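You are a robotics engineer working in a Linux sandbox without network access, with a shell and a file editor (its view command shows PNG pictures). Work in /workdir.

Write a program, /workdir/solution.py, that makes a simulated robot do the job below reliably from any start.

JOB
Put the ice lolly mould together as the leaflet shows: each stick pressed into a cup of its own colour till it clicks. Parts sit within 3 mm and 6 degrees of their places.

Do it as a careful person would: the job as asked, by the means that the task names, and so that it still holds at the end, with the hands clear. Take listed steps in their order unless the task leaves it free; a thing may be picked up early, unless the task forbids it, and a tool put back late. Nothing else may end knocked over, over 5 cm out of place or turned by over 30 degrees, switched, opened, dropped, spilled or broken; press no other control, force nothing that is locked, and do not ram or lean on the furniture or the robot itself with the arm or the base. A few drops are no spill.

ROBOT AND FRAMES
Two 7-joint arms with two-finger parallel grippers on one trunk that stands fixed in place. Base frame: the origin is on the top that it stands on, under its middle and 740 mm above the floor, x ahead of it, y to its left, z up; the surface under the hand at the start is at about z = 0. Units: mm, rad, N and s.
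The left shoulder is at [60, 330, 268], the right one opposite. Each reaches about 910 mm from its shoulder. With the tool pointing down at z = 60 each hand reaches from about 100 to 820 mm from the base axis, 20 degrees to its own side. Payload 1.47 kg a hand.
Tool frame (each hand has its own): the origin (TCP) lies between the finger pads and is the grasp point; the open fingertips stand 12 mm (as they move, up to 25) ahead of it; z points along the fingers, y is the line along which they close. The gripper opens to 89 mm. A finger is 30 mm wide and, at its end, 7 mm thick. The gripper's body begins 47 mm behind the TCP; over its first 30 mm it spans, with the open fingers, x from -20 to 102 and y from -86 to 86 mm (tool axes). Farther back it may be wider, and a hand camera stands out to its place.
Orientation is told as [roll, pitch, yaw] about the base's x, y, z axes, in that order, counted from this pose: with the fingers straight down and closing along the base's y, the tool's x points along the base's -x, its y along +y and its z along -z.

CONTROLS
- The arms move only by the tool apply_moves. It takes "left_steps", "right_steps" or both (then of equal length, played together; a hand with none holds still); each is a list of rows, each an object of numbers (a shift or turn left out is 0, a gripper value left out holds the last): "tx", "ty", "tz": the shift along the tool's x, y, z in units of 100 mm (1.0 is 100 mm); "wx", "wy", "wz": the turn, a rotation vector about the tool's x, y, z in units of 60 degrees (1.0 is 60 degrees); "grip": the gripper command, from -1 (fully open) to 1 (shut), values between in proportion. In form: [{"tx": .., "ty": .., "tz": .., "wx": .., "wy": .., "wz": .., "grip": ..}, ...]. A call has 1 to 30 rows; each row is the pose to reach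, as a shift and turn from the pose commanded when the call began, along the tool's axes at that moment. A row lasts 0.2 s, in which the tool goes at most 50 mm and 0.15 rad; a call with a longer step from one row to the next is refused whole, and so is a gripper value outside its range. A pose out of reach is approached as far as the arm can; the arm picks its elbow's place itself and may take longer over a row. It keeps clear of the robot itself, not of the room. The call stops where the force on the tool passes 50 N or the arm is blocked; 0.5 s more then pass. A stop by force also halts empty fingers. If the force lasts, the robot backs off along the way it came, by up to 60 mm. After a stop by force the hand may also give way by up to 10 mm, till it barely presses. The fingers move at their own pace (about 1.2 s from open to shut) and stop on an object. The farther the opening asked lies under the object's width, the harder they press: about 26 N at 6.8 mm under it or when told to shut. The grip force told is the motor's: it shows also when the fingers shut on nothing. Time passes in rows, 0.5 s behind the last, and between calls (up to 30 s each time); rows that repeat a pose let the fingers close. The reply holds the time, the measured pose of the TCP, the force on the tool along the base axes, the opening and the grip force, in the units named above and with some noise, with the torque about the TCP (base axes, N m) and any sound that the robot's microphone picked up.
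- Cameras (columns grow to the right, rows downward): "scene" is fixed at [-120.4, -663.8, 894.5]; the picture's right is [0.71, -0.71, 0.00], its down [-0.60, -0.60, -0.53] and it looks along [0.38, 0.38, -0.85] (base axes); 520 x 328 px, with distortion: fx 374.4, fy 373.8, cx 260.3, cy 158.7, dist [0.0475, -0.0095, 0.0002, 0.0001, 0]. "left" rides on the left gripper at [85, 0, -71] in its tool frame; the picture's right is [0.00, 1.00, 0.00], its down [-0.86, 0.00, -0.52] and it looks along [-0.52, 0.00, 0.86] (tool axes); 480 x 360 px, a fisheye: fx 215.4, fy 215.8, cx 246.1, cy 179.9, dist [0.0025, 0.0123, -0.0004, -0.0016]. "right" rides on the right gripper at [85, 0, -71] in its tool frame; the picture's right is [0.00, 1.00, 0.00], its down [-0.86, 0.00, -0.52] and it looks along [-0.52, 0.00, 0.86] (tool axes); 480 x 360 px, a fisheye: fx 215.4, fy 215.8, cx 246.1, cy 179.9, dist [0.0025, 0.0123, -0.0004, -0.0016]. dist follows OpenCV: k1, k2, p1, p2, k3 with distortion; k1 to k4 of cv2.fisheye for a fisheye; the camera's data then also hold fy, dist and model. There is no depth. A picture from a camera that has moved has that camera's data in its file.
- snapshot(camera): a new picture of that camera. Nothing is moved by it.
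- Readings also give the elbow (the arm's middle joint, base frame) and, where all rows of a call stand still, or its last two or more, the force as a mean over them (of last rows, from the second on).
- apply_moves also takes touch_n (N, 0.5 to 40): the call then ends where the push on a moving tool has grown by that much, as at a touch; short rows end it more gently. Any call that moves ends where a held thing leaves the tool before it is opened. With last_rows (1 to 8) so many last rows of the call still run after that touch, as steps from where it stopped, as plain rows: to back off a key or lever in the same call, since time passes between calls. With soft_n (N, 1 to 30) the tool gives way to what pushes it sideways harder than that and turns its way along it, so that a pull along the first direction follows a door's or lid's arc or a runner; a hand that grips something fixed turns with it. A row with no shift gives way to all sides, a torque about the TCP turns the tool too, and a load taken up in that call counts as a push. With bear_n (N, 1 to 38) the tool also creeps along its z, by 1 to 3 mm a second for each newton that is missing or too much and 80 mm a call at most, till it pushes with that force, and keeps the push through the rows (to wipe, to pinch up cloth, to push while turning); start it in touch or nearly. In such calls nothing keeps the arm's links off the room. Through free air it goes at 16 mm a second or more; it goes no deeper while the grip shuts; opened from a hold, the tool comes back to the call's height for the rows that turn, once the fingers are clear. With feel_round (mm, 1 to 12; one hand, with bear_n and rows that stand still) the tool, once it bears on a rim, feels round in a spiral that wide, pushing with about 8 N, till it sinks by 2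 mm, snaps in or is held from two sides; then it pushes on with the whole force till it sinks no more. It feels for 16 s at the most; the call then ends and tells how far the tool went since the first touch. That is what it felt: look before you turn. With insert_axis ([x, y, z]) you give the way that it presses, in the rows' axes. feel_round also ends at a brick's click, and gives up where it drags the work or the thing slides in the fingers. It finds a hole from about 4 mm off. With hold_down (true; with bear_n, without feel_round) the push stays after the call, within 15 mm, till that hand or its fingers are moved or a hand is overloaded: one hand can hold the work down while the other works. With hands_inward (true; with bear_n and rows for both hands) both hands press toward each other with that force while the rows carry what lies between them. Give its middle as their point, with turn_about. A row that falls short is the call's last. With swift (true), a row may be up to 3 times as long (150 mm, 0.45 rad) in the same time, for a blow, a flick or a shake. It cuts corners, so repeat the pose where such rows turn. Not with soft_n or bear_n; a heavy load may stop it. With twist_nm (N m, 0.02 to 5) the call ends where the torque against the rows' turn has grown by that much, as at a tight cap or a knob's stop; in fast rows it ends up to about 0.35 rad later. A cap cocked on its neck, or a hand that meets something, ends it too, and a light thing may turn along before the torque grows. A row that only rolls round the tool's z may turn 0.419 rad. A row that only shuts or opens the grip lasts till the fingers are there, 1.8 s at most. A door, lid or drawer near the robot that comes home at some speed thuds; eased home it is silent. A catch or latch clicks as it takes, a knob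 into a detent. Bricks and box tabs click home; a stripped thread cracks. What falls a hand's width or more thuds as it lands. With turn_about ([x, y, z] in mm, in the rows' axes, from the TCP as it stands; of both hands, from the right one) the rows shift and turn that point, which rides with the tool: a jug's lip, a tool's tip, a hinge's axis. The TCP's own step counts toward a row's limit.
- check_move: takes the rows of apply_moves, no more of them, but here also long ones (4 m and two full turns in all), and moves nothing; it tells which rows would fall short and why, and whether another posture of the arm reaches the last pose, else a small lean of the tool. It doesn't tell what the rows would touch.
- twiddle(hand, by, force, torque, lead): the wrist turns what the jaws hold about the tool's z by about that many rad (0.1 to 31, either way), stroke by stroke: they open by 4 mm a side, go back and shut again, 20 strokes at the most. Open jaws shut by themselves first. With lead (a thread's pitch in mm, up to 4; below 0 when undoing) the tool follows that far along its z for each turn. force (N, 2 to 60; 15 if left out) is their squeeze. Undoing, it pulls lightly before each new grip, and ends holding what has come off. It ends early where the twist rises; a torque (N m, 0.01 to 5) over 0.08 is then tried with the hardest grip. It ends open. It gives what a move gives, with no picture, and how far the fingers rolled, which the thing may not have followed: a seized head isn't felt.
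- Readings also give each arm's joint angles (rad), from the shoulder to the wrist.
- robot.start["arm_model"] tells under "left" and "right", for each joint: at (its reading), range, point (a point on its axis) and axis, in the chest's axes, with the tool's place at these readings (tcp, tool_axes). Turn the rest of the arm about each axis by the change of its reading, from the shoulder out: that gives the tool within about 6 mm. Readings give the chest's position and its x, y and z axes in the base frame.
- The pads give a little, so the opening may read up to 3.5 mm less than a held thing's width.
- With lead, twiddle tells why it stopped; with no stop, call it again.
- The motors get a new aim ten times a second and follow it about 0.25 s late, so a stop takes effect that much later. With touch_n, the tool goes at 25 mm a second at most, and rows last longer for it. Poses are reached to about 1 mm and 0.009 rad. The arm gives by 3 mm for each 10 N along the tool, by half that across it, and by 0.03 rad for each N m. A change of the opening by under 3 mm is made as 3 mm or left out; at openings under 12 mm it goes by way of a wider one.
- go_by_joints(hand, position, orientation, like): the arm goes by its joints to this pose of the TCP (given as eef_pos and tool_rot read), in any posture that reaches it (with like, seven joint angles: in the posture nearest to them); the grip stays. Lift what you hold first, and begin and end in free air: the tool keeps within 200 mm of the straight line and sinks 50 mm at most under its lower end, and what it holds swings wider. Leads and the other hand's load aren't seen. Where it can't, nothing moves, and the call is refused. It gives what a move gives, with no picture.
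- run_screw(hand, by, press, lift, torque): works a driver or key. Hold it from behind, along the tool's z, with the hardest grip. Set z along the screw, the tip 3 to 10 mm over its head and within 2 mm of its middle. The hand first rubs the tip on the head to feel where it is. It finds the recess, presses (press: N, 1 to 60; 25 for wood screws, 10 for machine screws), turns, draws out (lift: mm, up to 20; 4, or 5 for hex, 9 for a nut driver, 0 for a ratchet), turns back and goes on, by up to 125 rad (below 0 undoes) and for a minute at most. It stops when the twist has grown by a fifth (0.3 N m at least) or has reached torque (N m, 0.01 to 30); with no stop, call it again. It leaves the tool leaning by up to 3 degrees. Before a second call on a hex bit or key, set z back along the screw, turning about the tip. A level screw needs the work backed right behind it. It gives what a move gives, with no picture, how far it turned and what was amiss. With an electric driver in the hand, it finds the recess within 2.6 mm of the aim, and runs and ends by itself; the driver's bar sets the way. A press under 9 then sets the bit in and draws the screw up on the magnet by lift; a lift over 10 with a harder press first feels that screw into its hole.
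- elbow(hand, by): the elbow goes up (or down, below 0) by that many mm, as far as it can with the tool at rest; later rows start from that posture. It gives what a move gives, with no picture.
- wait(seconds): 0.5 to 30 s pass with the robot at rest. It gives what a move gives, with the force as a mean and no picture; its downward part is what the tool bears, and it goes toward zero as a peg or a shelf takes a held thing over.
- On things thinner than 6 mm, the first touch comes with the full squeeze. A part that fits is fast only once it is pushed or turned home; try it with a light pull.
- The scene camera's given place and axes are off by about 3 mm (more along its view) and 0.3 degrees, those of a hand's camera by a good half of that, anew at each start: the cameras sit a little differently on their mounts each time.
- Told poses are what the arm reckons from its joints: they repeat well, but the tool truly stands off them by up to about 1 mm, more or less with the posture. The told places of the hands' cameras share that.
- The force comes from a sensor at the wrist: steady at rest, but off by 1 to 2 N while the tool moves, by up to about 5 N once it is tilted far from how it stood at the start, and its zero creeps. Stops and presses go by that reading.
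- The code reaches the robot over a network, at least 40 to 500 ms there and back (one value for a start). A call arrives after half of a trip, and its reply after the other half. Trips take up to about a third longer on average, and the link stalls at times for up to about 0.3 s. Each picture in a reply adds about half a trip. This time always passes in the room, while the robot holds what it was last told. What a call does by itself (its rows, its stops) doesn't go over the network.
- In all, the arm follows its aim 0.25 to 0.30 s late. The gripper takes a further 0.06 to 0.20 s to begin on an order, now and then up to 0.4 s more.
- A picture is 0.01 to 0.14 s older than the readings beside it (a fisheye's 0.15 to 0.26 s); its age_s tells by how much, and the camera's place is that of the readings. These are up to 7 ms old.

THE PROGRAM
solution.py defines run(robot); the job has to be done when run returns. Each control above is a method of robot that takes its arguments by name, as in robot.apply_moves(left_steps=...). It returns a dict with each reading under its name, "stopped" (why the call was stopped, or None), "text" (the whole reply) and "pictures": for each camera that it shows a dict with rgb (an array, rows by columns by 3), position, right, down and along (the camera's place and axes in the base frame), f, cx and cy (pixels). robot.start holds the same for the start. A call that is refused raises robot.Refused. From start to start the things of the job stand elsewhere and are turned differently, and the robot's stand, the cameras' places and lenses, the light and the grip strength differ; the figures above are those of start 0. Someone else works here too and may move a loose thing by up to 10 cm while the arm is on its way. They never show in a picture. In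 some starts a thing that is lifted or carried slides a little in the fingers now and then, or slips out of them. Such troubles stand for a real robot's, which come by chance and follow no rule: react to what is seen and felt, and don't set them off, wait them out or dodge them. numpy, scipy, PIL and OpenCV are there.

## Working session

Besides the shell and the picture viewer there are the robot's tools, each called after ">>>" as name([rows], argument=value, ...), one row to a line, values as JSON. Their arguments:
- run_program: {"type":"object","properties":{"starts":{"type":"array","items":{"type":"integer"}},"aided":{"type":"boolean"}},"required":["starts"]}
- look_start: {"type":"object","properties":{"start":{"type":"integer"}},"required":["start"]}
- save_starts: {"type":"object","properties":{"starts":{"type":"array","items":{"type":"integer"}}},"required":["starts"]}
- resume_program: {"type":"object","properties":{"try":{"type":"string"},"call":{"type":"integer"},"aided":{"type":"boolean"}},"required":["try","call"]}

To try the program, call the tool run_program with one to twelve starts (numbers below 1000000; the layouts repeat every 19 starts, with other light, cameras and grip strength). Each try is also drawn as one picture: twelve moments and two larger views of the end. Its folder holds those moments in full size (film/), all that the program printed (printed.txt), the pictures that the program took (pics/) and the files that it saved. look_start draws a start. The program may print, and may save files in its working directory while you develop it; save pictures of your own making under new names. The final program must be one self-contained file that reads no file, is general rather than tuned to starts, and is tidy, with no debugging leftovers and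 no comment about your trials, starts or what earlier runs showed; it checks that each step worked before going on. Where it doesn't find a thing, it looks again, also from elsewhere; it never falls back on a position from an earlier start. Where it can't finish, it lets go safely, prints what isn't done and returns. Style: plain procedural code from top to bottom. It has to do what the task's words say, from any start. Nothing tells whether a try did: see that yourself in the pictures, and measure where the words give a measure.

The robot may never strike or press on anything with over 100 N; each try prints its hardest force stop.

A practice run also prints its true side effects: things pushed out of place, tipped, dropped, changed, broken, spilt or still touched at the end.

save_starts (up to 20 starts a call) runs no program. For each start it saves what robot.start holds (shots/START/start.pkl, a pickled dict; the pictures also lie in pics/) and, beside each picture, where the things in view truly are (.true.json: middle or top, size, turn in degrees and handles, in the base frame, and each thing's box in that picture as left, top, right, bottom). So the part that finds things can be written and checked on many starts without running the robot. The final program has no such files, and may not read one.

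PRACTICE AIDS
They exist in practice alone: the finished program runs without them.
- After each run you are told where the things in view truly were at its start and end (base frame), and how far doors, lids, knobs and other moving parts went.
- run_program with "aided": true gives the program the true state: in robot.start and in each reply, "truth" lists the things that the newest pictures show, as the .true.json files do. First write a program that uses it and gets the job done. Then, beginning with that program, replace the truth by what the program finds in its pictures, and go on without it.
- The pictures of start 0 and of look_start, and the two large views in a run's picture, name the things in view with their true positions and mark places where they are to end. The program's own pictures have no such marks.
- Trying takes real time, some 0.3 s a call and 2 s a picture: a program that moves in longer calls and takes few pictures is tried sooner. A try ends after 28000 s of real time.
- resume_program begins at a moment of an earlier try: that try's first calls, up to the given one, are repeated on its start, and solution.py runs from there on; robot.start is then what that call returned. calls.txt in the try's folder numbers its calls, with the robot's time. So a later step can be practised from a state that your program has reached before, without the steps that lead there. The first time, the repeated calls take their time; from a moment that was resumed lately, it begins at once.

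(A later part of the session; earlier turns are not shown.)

View /workdir/v/m.png

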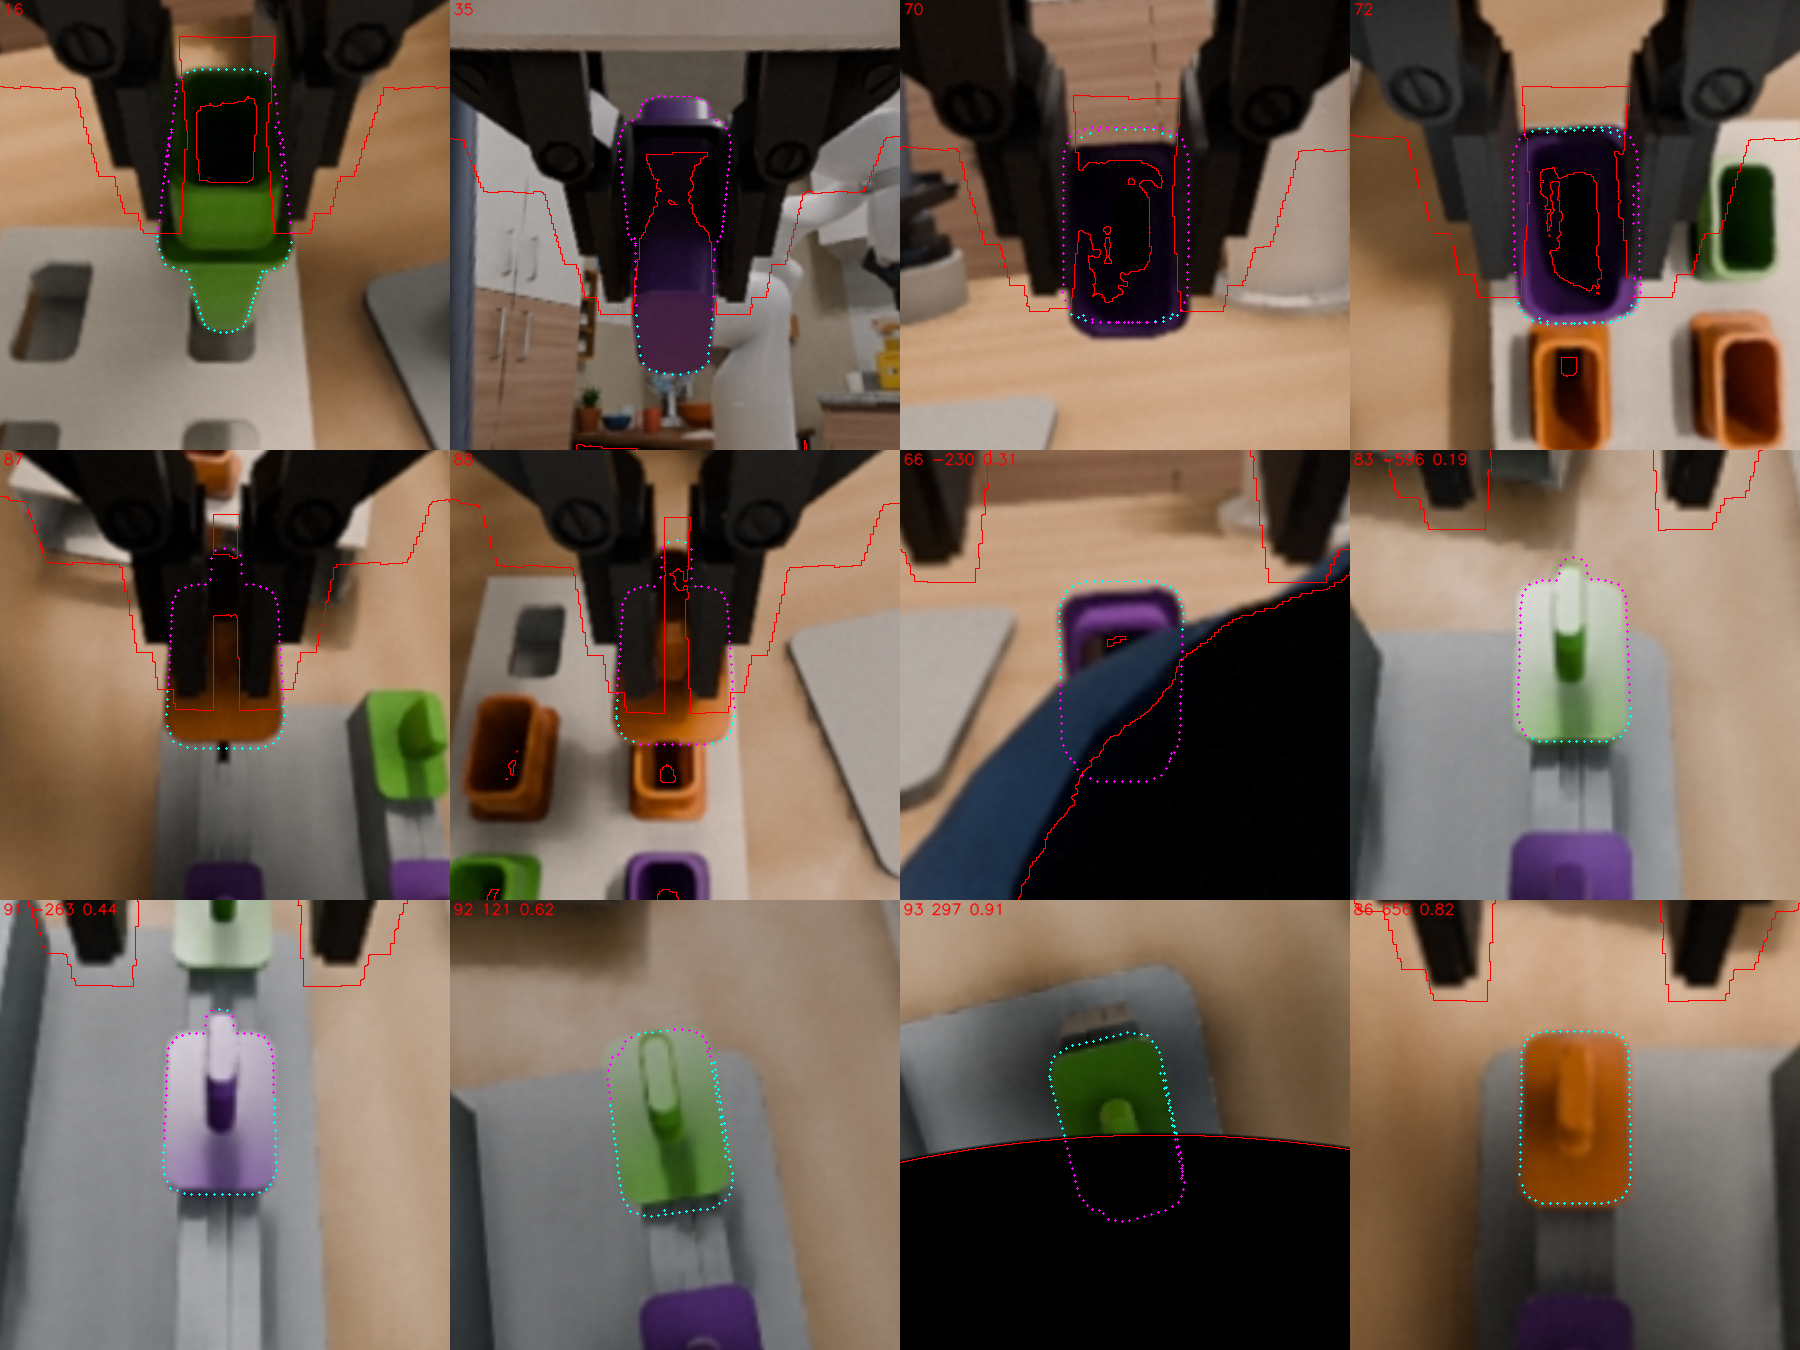

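```bash
cd /workdir && ls && cat mk.sh && wc -l src/* dev/*.py && cat src/a_head.py src/b_vision.py
```

```text
dev
mk.sh
pics
runs
shots
solution.py
src
start0
truths.py
v
#!/bin/bash
cd /workdir
if [ "$1" = final ]; then cat src/[a-d]_*.py > solution.py; else cat src/[a-d]_*.py dev/wrap.py > solution.py; fi
python -c "import ast;ast.parse(open('solution.py').read())" && wc -l solution.py
   140 src/a_head.py
   380 src/b_vision.py
   276 src/c_motion.py
   483 src/d_job.py
    42 dev/base.py
    20 dev/bik.py
    34 dev/cam.py
    41 dev/colstat.py
    20 dev/e1.py
    75 dev/e2.py
    42 dev/e3.py
    35 dev/e4.py
    31 dev/kin.py
    50 dev/lib.py
    10 dev/mont.py
     6 dev/t1.py
    25 dev/t10.py
    11 dev/t11.py
    18 dev/t2.py
    10 dev/t3.py
    24 dev/t4.py
    15 dev/t5.py
    18 dev/t6.py
    13 dev/t7.py
    31 dev/t8.py
    15 dev/t9.py
    16 dev/t_ik.py
    92 dev/wrap.py
  1973 total
"""Puts the ice lolly mould together: cups into the rack as the leaflet shows, then the sticks into the cups.

Lengths are in mm and angles in rad. A pose is a 4 x 4 matrix in the base frame.
"""
import cv2
import numpy as np
from scipy.spatial.transform import Rotation

COLOURS = ('orange', 'green', 'purple')
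HANDS = ('left', 'right')
X, Y, Z = np.eye(3)
FULL_GAP = 88.9


# ---------------------------------------------------------------- poses

def unit(v):
    return v / np.maximum(np.linalg.norm(v, axis=-1, keepdims=True), 1e-9)


def shift(x=0.0, y=0.0, z=0.0):
    pose = np.eye(4)
    pose[:3, 3] = x, y, z
    return pose


def turn(axis, angle=1.0):
    pose = np.eye(4)
    pose[:3, :3] = Rotation.from_rotvec(np.asarray(axis, float) * angle).as_matrix()
    return pose


def carry(pose, points):
    return np.asarray(points, float) @ pose[:3, :3].T + pose[:3, 3]


def inverse(pose):
    return np.linalg.inv(pose)


def angle_between(a, b):
    return float(np.arccos(np.clip((np.sum(a[:3, :3] * b[:3, :3]) - 1) / 2, -1, 1)))


def ramp(value, low, high):
    return np.clip((value - low) / (high - low), 0, 1)


DOWN = turn(Y, np.pi)


# ---------------------------------------------------------------- shapes

def piece(radius, *levels):
    """Corners of a convex piece through rounded rectangles, each given as height, length and width."""
    corners = []
    for z, long, wide in levels:
        for quarter, (sx, sy) in enumerate(((1, 1), (-1, 1), (-1, -1), (1, -1))):
            for a in np.pi / 2 * (quarter + np.array([0, 0.5, 1])):
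                corners.append((sx * (long / 2 - radius) + radius * np.cos(a),
                                sy * (wide / 2 - radius) + radius * np.sin(a), z))
    return np.array(corners + corners[-12:] * (3 - len(levels)))


def lattice(low, high, step):
    """Points on the faces of a box."""
    lines = [np.linspace(a, b, int(np.ceil((b - a) / step)) + 1) for a, b in zip(low, high)]
    points = np.stack(np.meshgrid(*lines), -1).reshape(-1, 3)
    return points[((points == low) | (points == high)).any(1)]


def rectangle(x, y, z, long, wide, corner, sign, step):
    """Points on the straight sides of a level rectangle, with the way out of the material at each."""
    rows = []
    for side in (1, -1):
        for t in np.linspace(corner - long / 2, long / 2 - corner, int(long / step) + 1):
            rows.append((x + t, y + side * wide / 2, z, 0, side * sign, 0))
        for t in np.linspace(corner - wide / 2, wide / 2 - corner, int(wide / step) + 1):
            rows.append((x + side * long / 2, y + t, z, side * sign, 0, 0))
    return rows


# A part's origin is the middle of its lower end, x its long side, z up when it is in place.
PIECES = {
    'cup': np.array([piece(6, (0, 32, 16), (52, 42, 24)), piece(7, (52, 50, 32), (55, 50, 32)),
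                     piece(6, (55, 42, 24), (75, 42, 24))]),
    'stick': np.array([piece(1, (0, 7, 2.5), (5, 11, 3), (44, 11, 3)), piece(5, (44, 32, 14), (50, 38, 20)),
                       piece(6, (50, 48, 30), (53, 48, 30)), piece(2.5, (53, 17, 8), (66, 24.5, 8), (85, 22, 6.5))]),
}
HEIGHT = {'cup': 75.0, 'stick': 85.0}
SEAT = {'cup': 8.0, 'stick': 33.0}
# The ways a part can rest: the axis it has fallen about, its tilt in degrees and the height of its middle.
RESTS = {
    'cup': ((X, 0, 42), (X, 82, 16), (Y, 81, 24)),
    'stick': ((X, 0, 54), (X, 111, 22), (X, 74, 16), (Y, 68, 25), (Y, 113, 31)),
}
HOLES = [(x, y) for y in (32, -32) for x in (-62, 0, 62)]
RACK_EDGES = np.array(rectangle(0, 0, 60, 200, 124, 4, 1, 5)
                      + [row for x, y in HOLES for row in rectangle(x, y, 60, 43, 25, 6, -1, 5)])
STAND_EDGES = np.array([row for y in (40, -40) for row in rectangle(0, y, 56, 200, 22, 2, 1, 5)]
                       + [row for y in (40, -40) for x in (-72, 0, 72) for row in rectangle(x, y, 56, 12, 5.5, 1, -1, 4)])
BOXES = {
    'rack': [((-100, -62, 0), (100, 62, 60))],
    'stand': [((-100, 29, 0), (100, 51, 56)), ((-100, -51, 0), (100, -29, 56)), ((-110, -75, 0), (110, 75, 8))],
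    'leaflet': [((-210, 0, -4), (210, 306, 0))],
}
FIXTURE_SKIN = {name: np.vstack([lattice(low, high, step) for low, high in BOXES[name]])
                for name, step in (('rack', 6), ('stand', 5), ('leaflet', 12))}


def tip_reach(gap):
    """How far the fingertips stand ahead of the TCP."""
    return 55 * np.cos(np.arcsin((35.465 - (FULL_GAP - gap) / 2) / 55)) - 30.04


def gripper_boxes(inner, outer):
    """The gripper's half on the tool's +y side as boxes, with the room that a finger sweeps between two openings."""
    tip = tip_reach(inner)
    boxes = [((-width, inner / 2, tip - far), (width, min(outer / 2 + thick, 86), tip - near))
             for width, near, far, thick in ((16, 0, 8, 7), (16, 8, 20, 10), (16, 20, 42, 13), (16, 42, 56, 25), (11, 56, 90, 52))]
    return np.array(boxes + [((-24, -53, -90), (33, 53, -45)), ((-50, -50, -230), (50, 50, -90)),
                             ((33, -18, -125), (103, 18, -58))], float)


def skin(pieces):
    """Points on the sides of convex pieces."""
    rings = pieces.reshape(-1, 3, 12, 3)
    share = np.linspace(0, 1, 16)[:, None, None, None, None]
    rings = rings + share * (np.roll(rings, 1, 2) - rings)
    points = (rings[:, :, :2] + share[..., None] * (rings[:, :, 1:] - rings[:, :, :2])).reshape(-1, 3)
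    return points[np.unique((points / (4, 3, 3)).round(), axis=0, return_index=True)[1]]


SKIN = {kind: np.vstack([skin(pieces), pieces.reshape(-1, 3)]) for kind, pieces in PIECES.items()}


def middle(part):
    return carry(part['pose'], Z * HEIGHT[part['kind']] / 2)


# ---------------------------------------------------------------- pictures

def project(view, points):
    """Pixels of points in a fisheye picture."""
    local = (points - view['eye']) @ view['axes']
    side = np.hypot(local[..., 0], local[..., 1]) + 1e-9
    angle = np.arctan2(side, local[..., 2])
    k, square = view['dist'], angle * angle
    scale = angle * (1 + square * (k[0] + square * (k[1] + square * (k[2] + square * k[3])))) / side
    return (local[..., :2] * scale[..., None] * view['focal'] + view['centre']).astype(np.float32)


def sample(view, layer, points):
    """A layer of a view at a two-dimensional array of points."""
    return cv2.remap(view[layer], project(view, points), None, cv2.INTER_LINEAR)


def make_view(picture, tool, gap, mount):
    """Prepares a picture. 'marks' tells how orange, green and purple a pixel is, and whether it shows the table's things."""
    camera = np.eye(4)
    camera[:3] = np.array([picture['right'], picture['down'], picture['along'], picture['position']], float).T
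    camera = camera @ mount
    view = dict(eye=camera[:3, 3], axes=camera[:3, :3], dist=picture['dist'],
                focal=np.array([picture['f'], picture['fy']]), centre=np.array([picture['cx'], picture['cy']]))
    image = cv2.GaussianBlur(picture['rgb'].astype(np.float32), (0, 0), 0.6)
    rows, columns = np.indices(image.shape[:2])
    free = (np.hypot(columns - picture['cx'], rows - picture['cy']) < 1.05 * picture['f']).astype(np.uint8)
    for low, high in gripper_boxes(gap, gap)[:6]:
        for side in (1, -1):
            pixels = project(view, carry(tool, lattice(low - 1, high + 1, 12) * (1, side, 1)))
            cv2.fillConvexPoly(free, cv2.convexHull(pixels).round().astype(np.int32), 0)
    logs = np.log(image + 10)
    red, yellow = logs[..., 0] - logs[..., 1], logs[..., 1] - logs[..., 2]
    warmth = red + 0.5 * yellow
    table = (free > 0) & (yellow > 0.12) & (yellow < 0.65) & (red > 0) & (red < 0.45) & (image[..., 1] > 60)
    table_warmth = np.percentile(warmth[table], 85) if table.sum() > 5000 else 0.45
    table_red = np.median((red - 0.62 * yellow)[table]) if table.sum() > 5000 else 0.0
    shiny = 0.7 * ramp(red - 0.62 * yellow - max(table_red, 0), 0.04, 0.11) * ramp(yellow, 0.04, 0.12)
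    orange = np.maximum(ramp(warmth - table_warmth, 0.12, 0.45) * ramp(red, 0, 0.1) * ramp(yellow, -0.1, 0.05), shiny)
    green = ramp(np.minimum(0.35 * yellow - red, 0.25 - 2 * red), 0.08, 0.4) * ramp(yellow, -0.05, 0.1)
    purple = ramp(np.minimum(red - yellow, 4 * red), 0.08, 0.35) * ramp(-yellow, -0.02, 0.1)
    lit = ramp(image.max(2), 10, 22)
    view['marks'] = np.dstack([orange, green, purple, lit]).astype(np.float32) * free[..., None]
    view['image'] = image
    return view


def in_sight(view, points, fixtures):
    """Which points are not hidden behind the rack, the stand or the leaflet."""
    seen = np.ones(points.shape[:-1], bool)
    for name, pose in fixtures.items():
        back = inverse(pose)
        eye = carry(back, view['eye'])
        rays = carry(back, points) - eye + 1e-9
        for low, high in BOXES[name][:2]:
            a, b = (low - eye) / rays, (high - eye) / rays
            enter, leave = np.minimum(a, b).max(-1), np.maximum(a, b).min(-1)
            seen &= ~((enter < leave) & (enter > 0) & (enter < (np.inf if name == 'leaflet' else 1)))
    return seen


def evidence(view, colour, points, fixtures):
    """Above 0 where the colour shows, below 0 where the background does, and 0 where the view can't tell."""
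    marks = sample(view, 'marks', points)
    own = marks[..., colour]
    other = np.clip(marks[..., :3].sum(-1) - own, 0, 1)
    return (1.8 * own - 0.8) * marks[..., 3] * (1 - other) * in_sight(view, points, fixtures)


def facing(view, centre):
    """Axes of the plane through a point that faces the camera."""
    ahead = unit(centre - view['eye'])
    right = unit(np.cross(view['axes'][:, 1], ahead))
    return np.array([right, np.cross(ahead, right), ahead])


def flatten(view, centre, axes, points):
    local = (points - view['eye']) @ axes.T
    return (local[..., :2] / local[..., 2:] * np.linalg.norm(centre - view['eye'])).astype(np.float32)


def silhouette(flat_pieces, size, step):
    mask = np.zeros((size, size), np.uint8)
    for flat in flat_pieces:
        corners = (cv2.convexHull(flat) / step + (size - 1) / 2) * 16
        cv2.fillConvexPoly(mask, corners.round().astype(np.int32), 1, cv2.LINE_8, 4)
    return mask


def window(view, centre, size, step):
    axes = facing(view, centre)
    line = (np.arange(size) - (size - 1) / 2) * step
    return axes, centre + line[None, :, None] * axes[0] + line[:, None, None] * axes[1]


def part_outline(view, part):
    """Points on a part's outline as a view sees it, and the way out at each."""
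    centre, pieces = middle(part), carry(part['pose'], PIECES[part['kind']])
    axes = facing(view, centre)
    flat = flatten(view, centre, axes, pieces)
    starts, ends = [], []
    for corners, pixels in zip(pieces, flat):
        ring = corners[cv2.convexHull(pixels, returnPoints=False)[:, 0]]
        starts.append(ring)
        ends.append(np.roll(ring, -1, 0))
    starts, spans = np.vstack(starts), np.vstack(ends) - np.vstack(starts)
    across = np.cross(spans, unit(starts - view['eye']))
    lengths = np.linalg.norm(across, axis=1)
    run = np.cumsum(lengths)
    places = np.arange(1.0, run[-1], 2.0)
    edge = np.searchsorted(run, places)
    points = starts[edge] + spans[edge] * (1 - (run[edge] - places) / lengths[edge])[:, None]
    normals = unit(across[edge])
    beside = (flatten(view, centre, axes, points + 1.3 * normals) * 2 + 159.5).round().astype(int).clip(0, 319)
    outer = silhouette(flat, 320, 0.5)[beside[:, 1], beside[:, 0]] == 0
    return points[outer], normals[outer]


def fixture_outline(view, pose, edges):
    """Those edges of a level top that hide what lies behind them, and the way out at each."""
    points, out = carry(pose, edges[:, :3]), edges[:, 3:] @ pose[:3, :3].T
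    rays = unit(points - view['eye'])
    clean = np.sum(out * rays, 1) > -0.12
    return points[clean], unit(np.cross(np.cross(Z, out), rays) * -1)[clean]


def find_edges(view, points, normals, reach, colour=None):
    """How far along each normal the picture has an edge, of a colour or of any kind, and how far that can be trusted."""
    step = max(np.linalg.norm(points.mean(0) - view['eye']) / view['focal'][0] / 2, reach / 14)
    offsets = np.arange(-int(reach / step) - 5, int(reach / step) + 6) * step
    probes = points[:, None] + offsets[:, None] * normals[:, None]
    image, marks = sample(view, 'image', probes), sample(view, 'marks', probes)
    inner, outer = marks[:, :-8], marks[:, 8:]
    offsets, rows = offsets[4:-4], np.arange(len(points))
    if colour is None:
        slope = np.linalg.norm(image[:, 5:-3] - image[:, 3:-5], axis=2)
        trust = (1 - inner[..., :3].max(2)) * (1 - outer[..., :3].max(2)) * inner[..., 3] * slope / (slope + 15)
    else:
        own = marks[..., colour]
        trust = (own[:, 1:-7] + own[:, 2:-6] + own[:, 3:-5] - own[:, 5:-3] - own[:, 6:-2] - own[:, 7:-1]) / 3
    trust *= outer[..., 3]
    best = (trust * np.exp(-0.5 * (offsets / reach) ** 2))[:, 1:-1].argmax(1) + 1
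    trust = trust[rows, best]
    if colour is not None:
        hues = image - image.mean(2, keepdims=True)
        slope = np.sum((hues[:, 5:-3] - hues[:, 3:-5]) * unit(hues[rows, best + 7] - hues[rows, best + 1])[:, None], 2)
    for _ in range(2):
        best = (best + np.argmax([slope[rows, best + d] for d in (-1, 0, 1)], 0) - 1).clip(1, len(offsets) - 2)
    before, peak, after = (slope[rows, best + d] for d in (-1, 0, 1))
    fine = np.clip(0.5 * (after - before) / np.maximum(2 * peak - before - after, 1e-3), -0.6, 0.6)
    return offsets[best] + fine * step, ramp(trust, 0.15, 0.45)


def fit_part(part, views, fixtures, reaches, stiffness=(0, 0, 0, 0, 0, 0)):
    """Draws a part's outline onto the edges in the views. Stiffness holds it to its first pose, along and about its own axes."""
    part = dict(part)
    first, half = part['pose'], shift(z=HEIGHT[part['kind']] / 2)
    hold = np.array(stiffness) * (1, 1, 1, 900, 900, 900)
    for reach in reaches:
        frame = part['pose'] @ half
        gone = inverse(frame) @ first @ half
        matrix = np.diag(hold + (0.3, 0.3, 0.3, 150, 150, 150))
        pull = hold * np.r_[gone[:3, 3], Rotation.from_matrix(gone[:3, :3]).as_rotvec()]
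        for view in views:
            points, normals = part_outline(view, part)
            offsets, trust = find_edges(view, points, normals, reach, part['colour'])
            weights = trust * in_sight(view, points, fixtures) / (1 + (offsets / (0.35 * reach)) ** 2)
            weights *= min(1.0, (200 / np.linalg.norm(frame[:3, 3] - view['eye'])) ** 2)
            rows = np.c_[normals @ frame[:3, :3], np.cross(points - frame[:3, 3], normals) @ frame[:3, :3]]
            matrix += (rows.T * weights) @ rows
            pull += rows.T @ (weights * offsets)
        change = np.linalg.solve(matrix, pull)
        part['pose'] = frame @ shift(*change[:3]) @ turn(change[3:]) @ inverse(half)
    return part


def judge_part(part, views, fixtures):
    """Notes how much of its colour a part explains (score) and what share of its outline lies on edges (support)."""
    score, found, wanted = 0.0, 0.0, 1e-6
    for view in views:
        centre = middle(part)
        axes, points = window(view, centre, 76, 1.5)
        mask = silhouette(flatten(view, centre, axes, carry(part['pose'], PIECES[part['kind']])), 76, 1.5) > 0
        score += 2.25 * evidence(view, part['colour'], points[mask][None], fixtures).sum()
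        points, normals = part_outline(view, part)
        offsets, trust = find_edges(view, points, normals, 2.5, part['colour'])
        told = np.abs(evidence(view, part['colour'], (points - normals)[None], fixtures)[0]) > 0.1
        found += np.sum(told * trust * np.exp(-0.5 * (offsets / 1.2) ** 2))
        wanted += told.sum()
    return dict(part, score=score / len(views), support=found / wanted, edges=found / len(views))


def best_views(views, point, count):
    """The nearest views that show a point."""
    showing = [view for view in views if sample(view, 'marks', point + lattice((-12,) * 3, (12,) * 3, 24)[None])[..., 3].mean() > 0.3]
    return sorted(showing, key=lambda view: np.linalg.norm(view['eye'] - point))[:count]


def match_part(kinds, colour, spot, views, fixtures):
    """The part that best explains the colour near a spot of the table, out of all the ways that it can rest."""
    on_rack = 'rack' in fixtures and (np.abs(carry(inverse(fixtures['rack']), spot)[:2]) < (100, 62)).all()
    ground = 52.0 if on_rack else 0.0
    centre = np.r_[spot[:2], ground + 35]
    views = best_views(views, centre, 4)
    if not views:
        return None
    line = np.arange(-30, 31, 2.0)
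    moves = np.stack(np.meshgrid(line, line, [0.0]), -1).reshape(-1, 3)
    crops = []
    for view in views:
        axes, points = window(view, centre, 104, 2.0)
        cells = (flatten(view, centre, axes, centre + moves) / 2 + 20).round().astype(int).clip(0, 40)
        crops.append((view, axes, evidence(view, colour, points, fixtures).astype(np.float32), cells))
    guesses = []
    for kind in kinds:
        for axis, tilt, height in RESTS[kind]:
            rest = turn(axis, np.radians(tilt)) @ shift(z=-HEIGHT[kind] / 2)
            ring = []
            for yaw in np.radians(np.arange(0, 360 if tilt else 180, 15)):
                pose = shift(*centre[:2], height + (ground if tilt else ground / 3)) @ turn(Z, yaw) @ rest
                pieces, total = carry(pose, PIECES[kind]), 0
                for view, axes, crop, cells in crops:
                    mask = silhouette(flatten(view, centre, axes, pieces), 64, 2.0).astype(np.float32)
                    total = total + cv2.matchTemplate(crop, mask, cv2.TM_CCORR)[cells[:, 1], cells[:, 0]]
                ring.append((total.max(), dict(kind=kind, colour=colour, pose=shift(*moves[total.argmax()]) @ pose)))
            guesses += [g for i, g in enumerate(ring) if g[0] >= max(ring[i - 1][0], ring[(i + 1) % len(ring)][0])]
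    guesses.sort(key=lambda guess: -guess[0])
    fits = [judge_part(fit_part(part, views, fixtures, (7, 5, 4, 3, 3), (0, 0, 0, 0.3, 0.3, 0.3)), views, fixtures)
            for total, part in guesses[:7] if total > 0.6 * guesses[0][0]]
    fits = [part for part in fits if -4 < carry(part['pose'], PIECES[part['kind']])[..., 2].min() < ground + 40]
    if not fits:
        return None
    best = max(fits, key=lambda part: part['score'] * (0.5 + part['support']))
    return judge_part(fit_part(best, views, fixtures, (3, 2, 2)), views, fixtures)


def is_sound(part):
    return part is not None and part['support'] > 0.45 and part['score'] > 200


def blank_out(views, part):
    """Takes a part that is known out of the views."""
    for view in views:
        for pixels in project(view, carry(part['pose'], PIECES[part['kind']])):
            ring = cv2.convexHull(pixels).round().astype(np.int32)
            cv2.fillConvexPoly(view['marks'], ring, (0, 0, 0, 0))
            cv2.polylines(view['marks'], [ring], True, (0, 0, 0, 0), 2)


def find_parts(views, fixtures, known, area):
    """All parts that the views show within an area, but for the known ones, and the coloured spots left unexplained."""
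    views = [dict(view, marks=view['marks'].copy()) for view in views]
    for part in known:
        blank_out(views, part)
    (x0, x1), (y0, y1) = area
    grid = np.stack(np.meshgrid(np.arange(x0, x1, 5.0), np.arange(y0, y1, 5.0), (12, 24, 38, 52, 66, 80)), -1)
    points = grid.reshape(len(grid), -1, 3)
    looks = []
    for view in views:
        rays = points - view['eye']
        steep = np.hypot(rays[..., 0], rays[..., 1]) < -1.3 * rays[..., 2]
        looks.append((view, project(view, points), steep & in_sight(view, points, fixtures)))
    parts, unsure, tried = [], [], np.zeros(grid.shape[:2] + (3,), bool)
    for _ in range(30):
        votes, voters = 0, 0.7
        for view, pixels, usable in looks:
            marks = cv2.remap(view['marks'], pixels, None, cv2.INTER_LINEAR) * usable[..., None]
            votes = votes + marks[..., :3]
            voters = voters + marks[..., 3:] - 0.8 * (marks[..., :3].sum(-1, keepdims=True) - marks[..., :3]) * marks[..., 3:]
        solid = ramp(votes / np.maximum(voters, 0.7), 0.45, 0.7).reshape(grid.shape)
        heat = cv2.GaussianBlur(solid.sum(2).astype(np.float32), (0, 0), 2.0) * ~tried
        row, column, colour = np.unravel_index(heat.argmax(), heat.shape)
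        if heat.max() < 0.15:
            break
        spot = grid[row, column, 0]
        part = match_part(PIECES, int(colour), spot, views, fixtures)
        if is_sound(part):
            parts.append(part)
            blank_out(views, part)
        else:
            unsure.append((colour, spot))
            tried[..., colour] |= np.linalg.norm(grid[:, :, 0] - spot, axis=-1) < 30
    return parts, unsure


def fit_fixture(pose, edges, views, reaches):
    """Draws a level top's edges onto those in the views. Gives its pose and the share of them that was found."""
    support = 0.0
    for reach in reaches:
        matrix, pull, found, wanted = np.diag([0.1, 0.1, 100.0]), np.zeros(3), 0.0, 1e-6
        for view in views:
            points, normals = fixture_outline(view, pose, edges)
            offsets, trust = find_edges(view, points, normals, reach)
            weights = trust / (1 + (offsets / (0.3 * reach)) ** 2) * (200 / np.linalg.norm(points - view['eye'], axis=1)) ** 2
            rows = np.c_[normals[:, :2], np.cross(points - pose[:3, 3], normals)[:, 2]]
            matrix += (rows.T * weights) @ rows
            pull += rows.T @ (weights * offsets)
            marks = sample(view, 'marks', points[None])[0]
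            found += np.sum(trust * np.exp(-0.5 * offsets ** 2))
            wanted += np.sum(marks[:, 3] * (1 - marks[:, :3].max(1)))
        change = np.linalg.solve(matrix, pull)
        pose = shift(*change[:2]) @ pose @ turn(Z, change[2])
        support = found / wanted
    return pose, support


def fit_mount(pose, views):
    """How a camera truly sits on its hand, from views of the rack. Gives the correction and the rack's pose."""
    mount = np.zeros(6)
    doubt = np.array([2, 2, 2, 0.004, 0.004, 0.004, 100, 100, 1])
    for reach in (4, 3, 3, 2, 2, 2):
        matrix, pull = np.diag(9 / doubt ** 2), np.r_[-9 * mount / doubt[:6] ** 2, 0, 0, 0]
        for view in views:
            view = remount(view, shift(*mount[:3]) @ turn(mount[3:]))
            points, normals = fixture_outline(view, pose, RACK_EDGES)
            offsets, trust = find_edges(view, points, normals, reach)
            rays = points - view['eye']
            weights = trust / (1 + (offsets / (0.3 * reach)) ** 2) * (200 / np.linalg.norm(rays, axis=1)) ** 2
            rows = np.c_[-normals @ view['axes'], -np.cross(rays, normals) @ view['axes'],
                         normals[:, :2], np.cross(points - pose[:3, 3], normals)[:, 2]]
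            matrix += (rows.T * weights) @ rows
            pull += rows.T @ (weights * offsets)
        change = np.linalg.solve(matrix, pull)
        mount += change[:6]
        pose = shift(*change[6:8]) @ pose @ turn(Z, change[8])
    return shift(*mount[:3]) @ turn(mount[3:]), pose


def remount(view, mount):
    return dict(view, eye=view['eye'] + view['axes'] @ mount[:3, 3], axes=view['axes'] @ mount[:3, :3])


def find_fixture(edges, views, area):
    """Searches an area for the rack's or the stand's top, at every turn."""
    (x0, x1), (y0, y1) = area
    grid = np.stack(np.meshgrid(np.arange(x0 - 120, x1 + 121, 2.0), np.arange(y0 - 120, y1 + 121, 2.0), edges[0, 2]), -1)[:, :, 0]
    field, voters = 0, 0.6
    for view in views:
        image, marks = sample(view, 'image', grid), sample(view, 'marks', grid)
        slopes = cv2.Sobel(image, -1, 1, 0) + 1j * cv2.Sobel(image, -1, 0, 1)
        square = np.sum(slopes ** 2, 2)
        near = np.linalg.norm(grid - view['eye'], axis=-1) < 1.7 * (view['eye'][2] - edges[0, 2])
        usable = near * cv2.erode(marks[..., 3] * (1 - marks[..., :3].max(2)), np.ones((3, 3)))
        field = field + usable * square / (np.abs(square) + 80 ** 2)
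        voters = voters + usable
    field = field / voters
    field = cv2.GaussianBlur(np.dstack([field.real, field.imag]).astype(np.float32), (0, 0), 1.0)
    guesses = []
    for yaw in np.radians(np.arange(0, 180, 3)):
        cells = (carry(turn(Z, yaw), edges[:, :3]) / 2 + 60).round().astype(int)
        double = 2 * (yaw + np.arctan2(edges[:, 4], edges[:, 3]))
        template = np.zeros((121, 121, 2), np.float32)
        template[cells[:, 1], cells[:, 0]] = np.c_[np.cos(double), np.sin(double)]
        _, peak, _, (column, row) = cv2.minMaxLoc(cv2.matchTemplate(field, template, cv2.TM_CCORR))
        guesses.append((peak, shift(x0 + 2 * column, y0 + 2 * row) @ turn(Z, yaw)))
    guesses.sort(key=lambda guess: -guess[0])
    fits = [fit_fixture(pose, edges, best_views(views, carry(pose, edges[0, 2] * Z), 3), (6, 4, 3, 2)) for _, pose in guesses[:4]]
    return max(fits, key=lambda fit: fit[1])


def read_leaflet(views):
    """Finds the leaflet by its plan from above. Gives its pose, the plan's colours (back row first, left to right) and a score."""
    patches = np.array([(126 + 43 * i, 64.5 + 22.5 * j, 0) for j in (1, -1) for i in (-1, 0, 1)])
    inside = (patches[:, None] + [(x, y, 0) for x in (-11, 11) for y in (-6, 6)]).reshape(-1, 3)
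    between = np.array([(126 + 21.5 * i, 64.5 + 22.5 * j, 0) for i in range(-3, 4) for j in range(-2, 3) if i % 2 or j % 2 == 0])
    places = np.stack(np.meshgrid(np.arange(330, 620, 4.0), np.arange(-380, 120, 4.0), [0.0]), -1)[:, :, 0]
    best = (-1.0, None, None)
    for yaw in np.radians(np.arange(-115, -64, 5)):
        lean = turn(Z, yaw) @ turn(X, np.radians(60))
        points = places.reshape(-1, 1, 3).astype(np.float32) + carry(lean, np.vstack([inside, between]))
        marks = sum(sample(view, 'marks', points) for view in views)
        shares = marks[..., :3] / (marks[..., 3:] + 0.5)
        colours = shares[:, :len(inside)].reshape(-1, 6, 4, 3).mean(2)
        scores = (colours.max(2).mean(1) + colours.max(2).min(1)) / 2 - 2 * shares[:, len(inside):].sum(2).mean(1)
        i = scores.argmax()
        if scores[i] > best[0]:
            best = (scores[i], shift(*places.reshape(-1, 3)[i]) @ lean, colours[i].argmax(1).tolist())
    return best[1], best[2], best[0]
```

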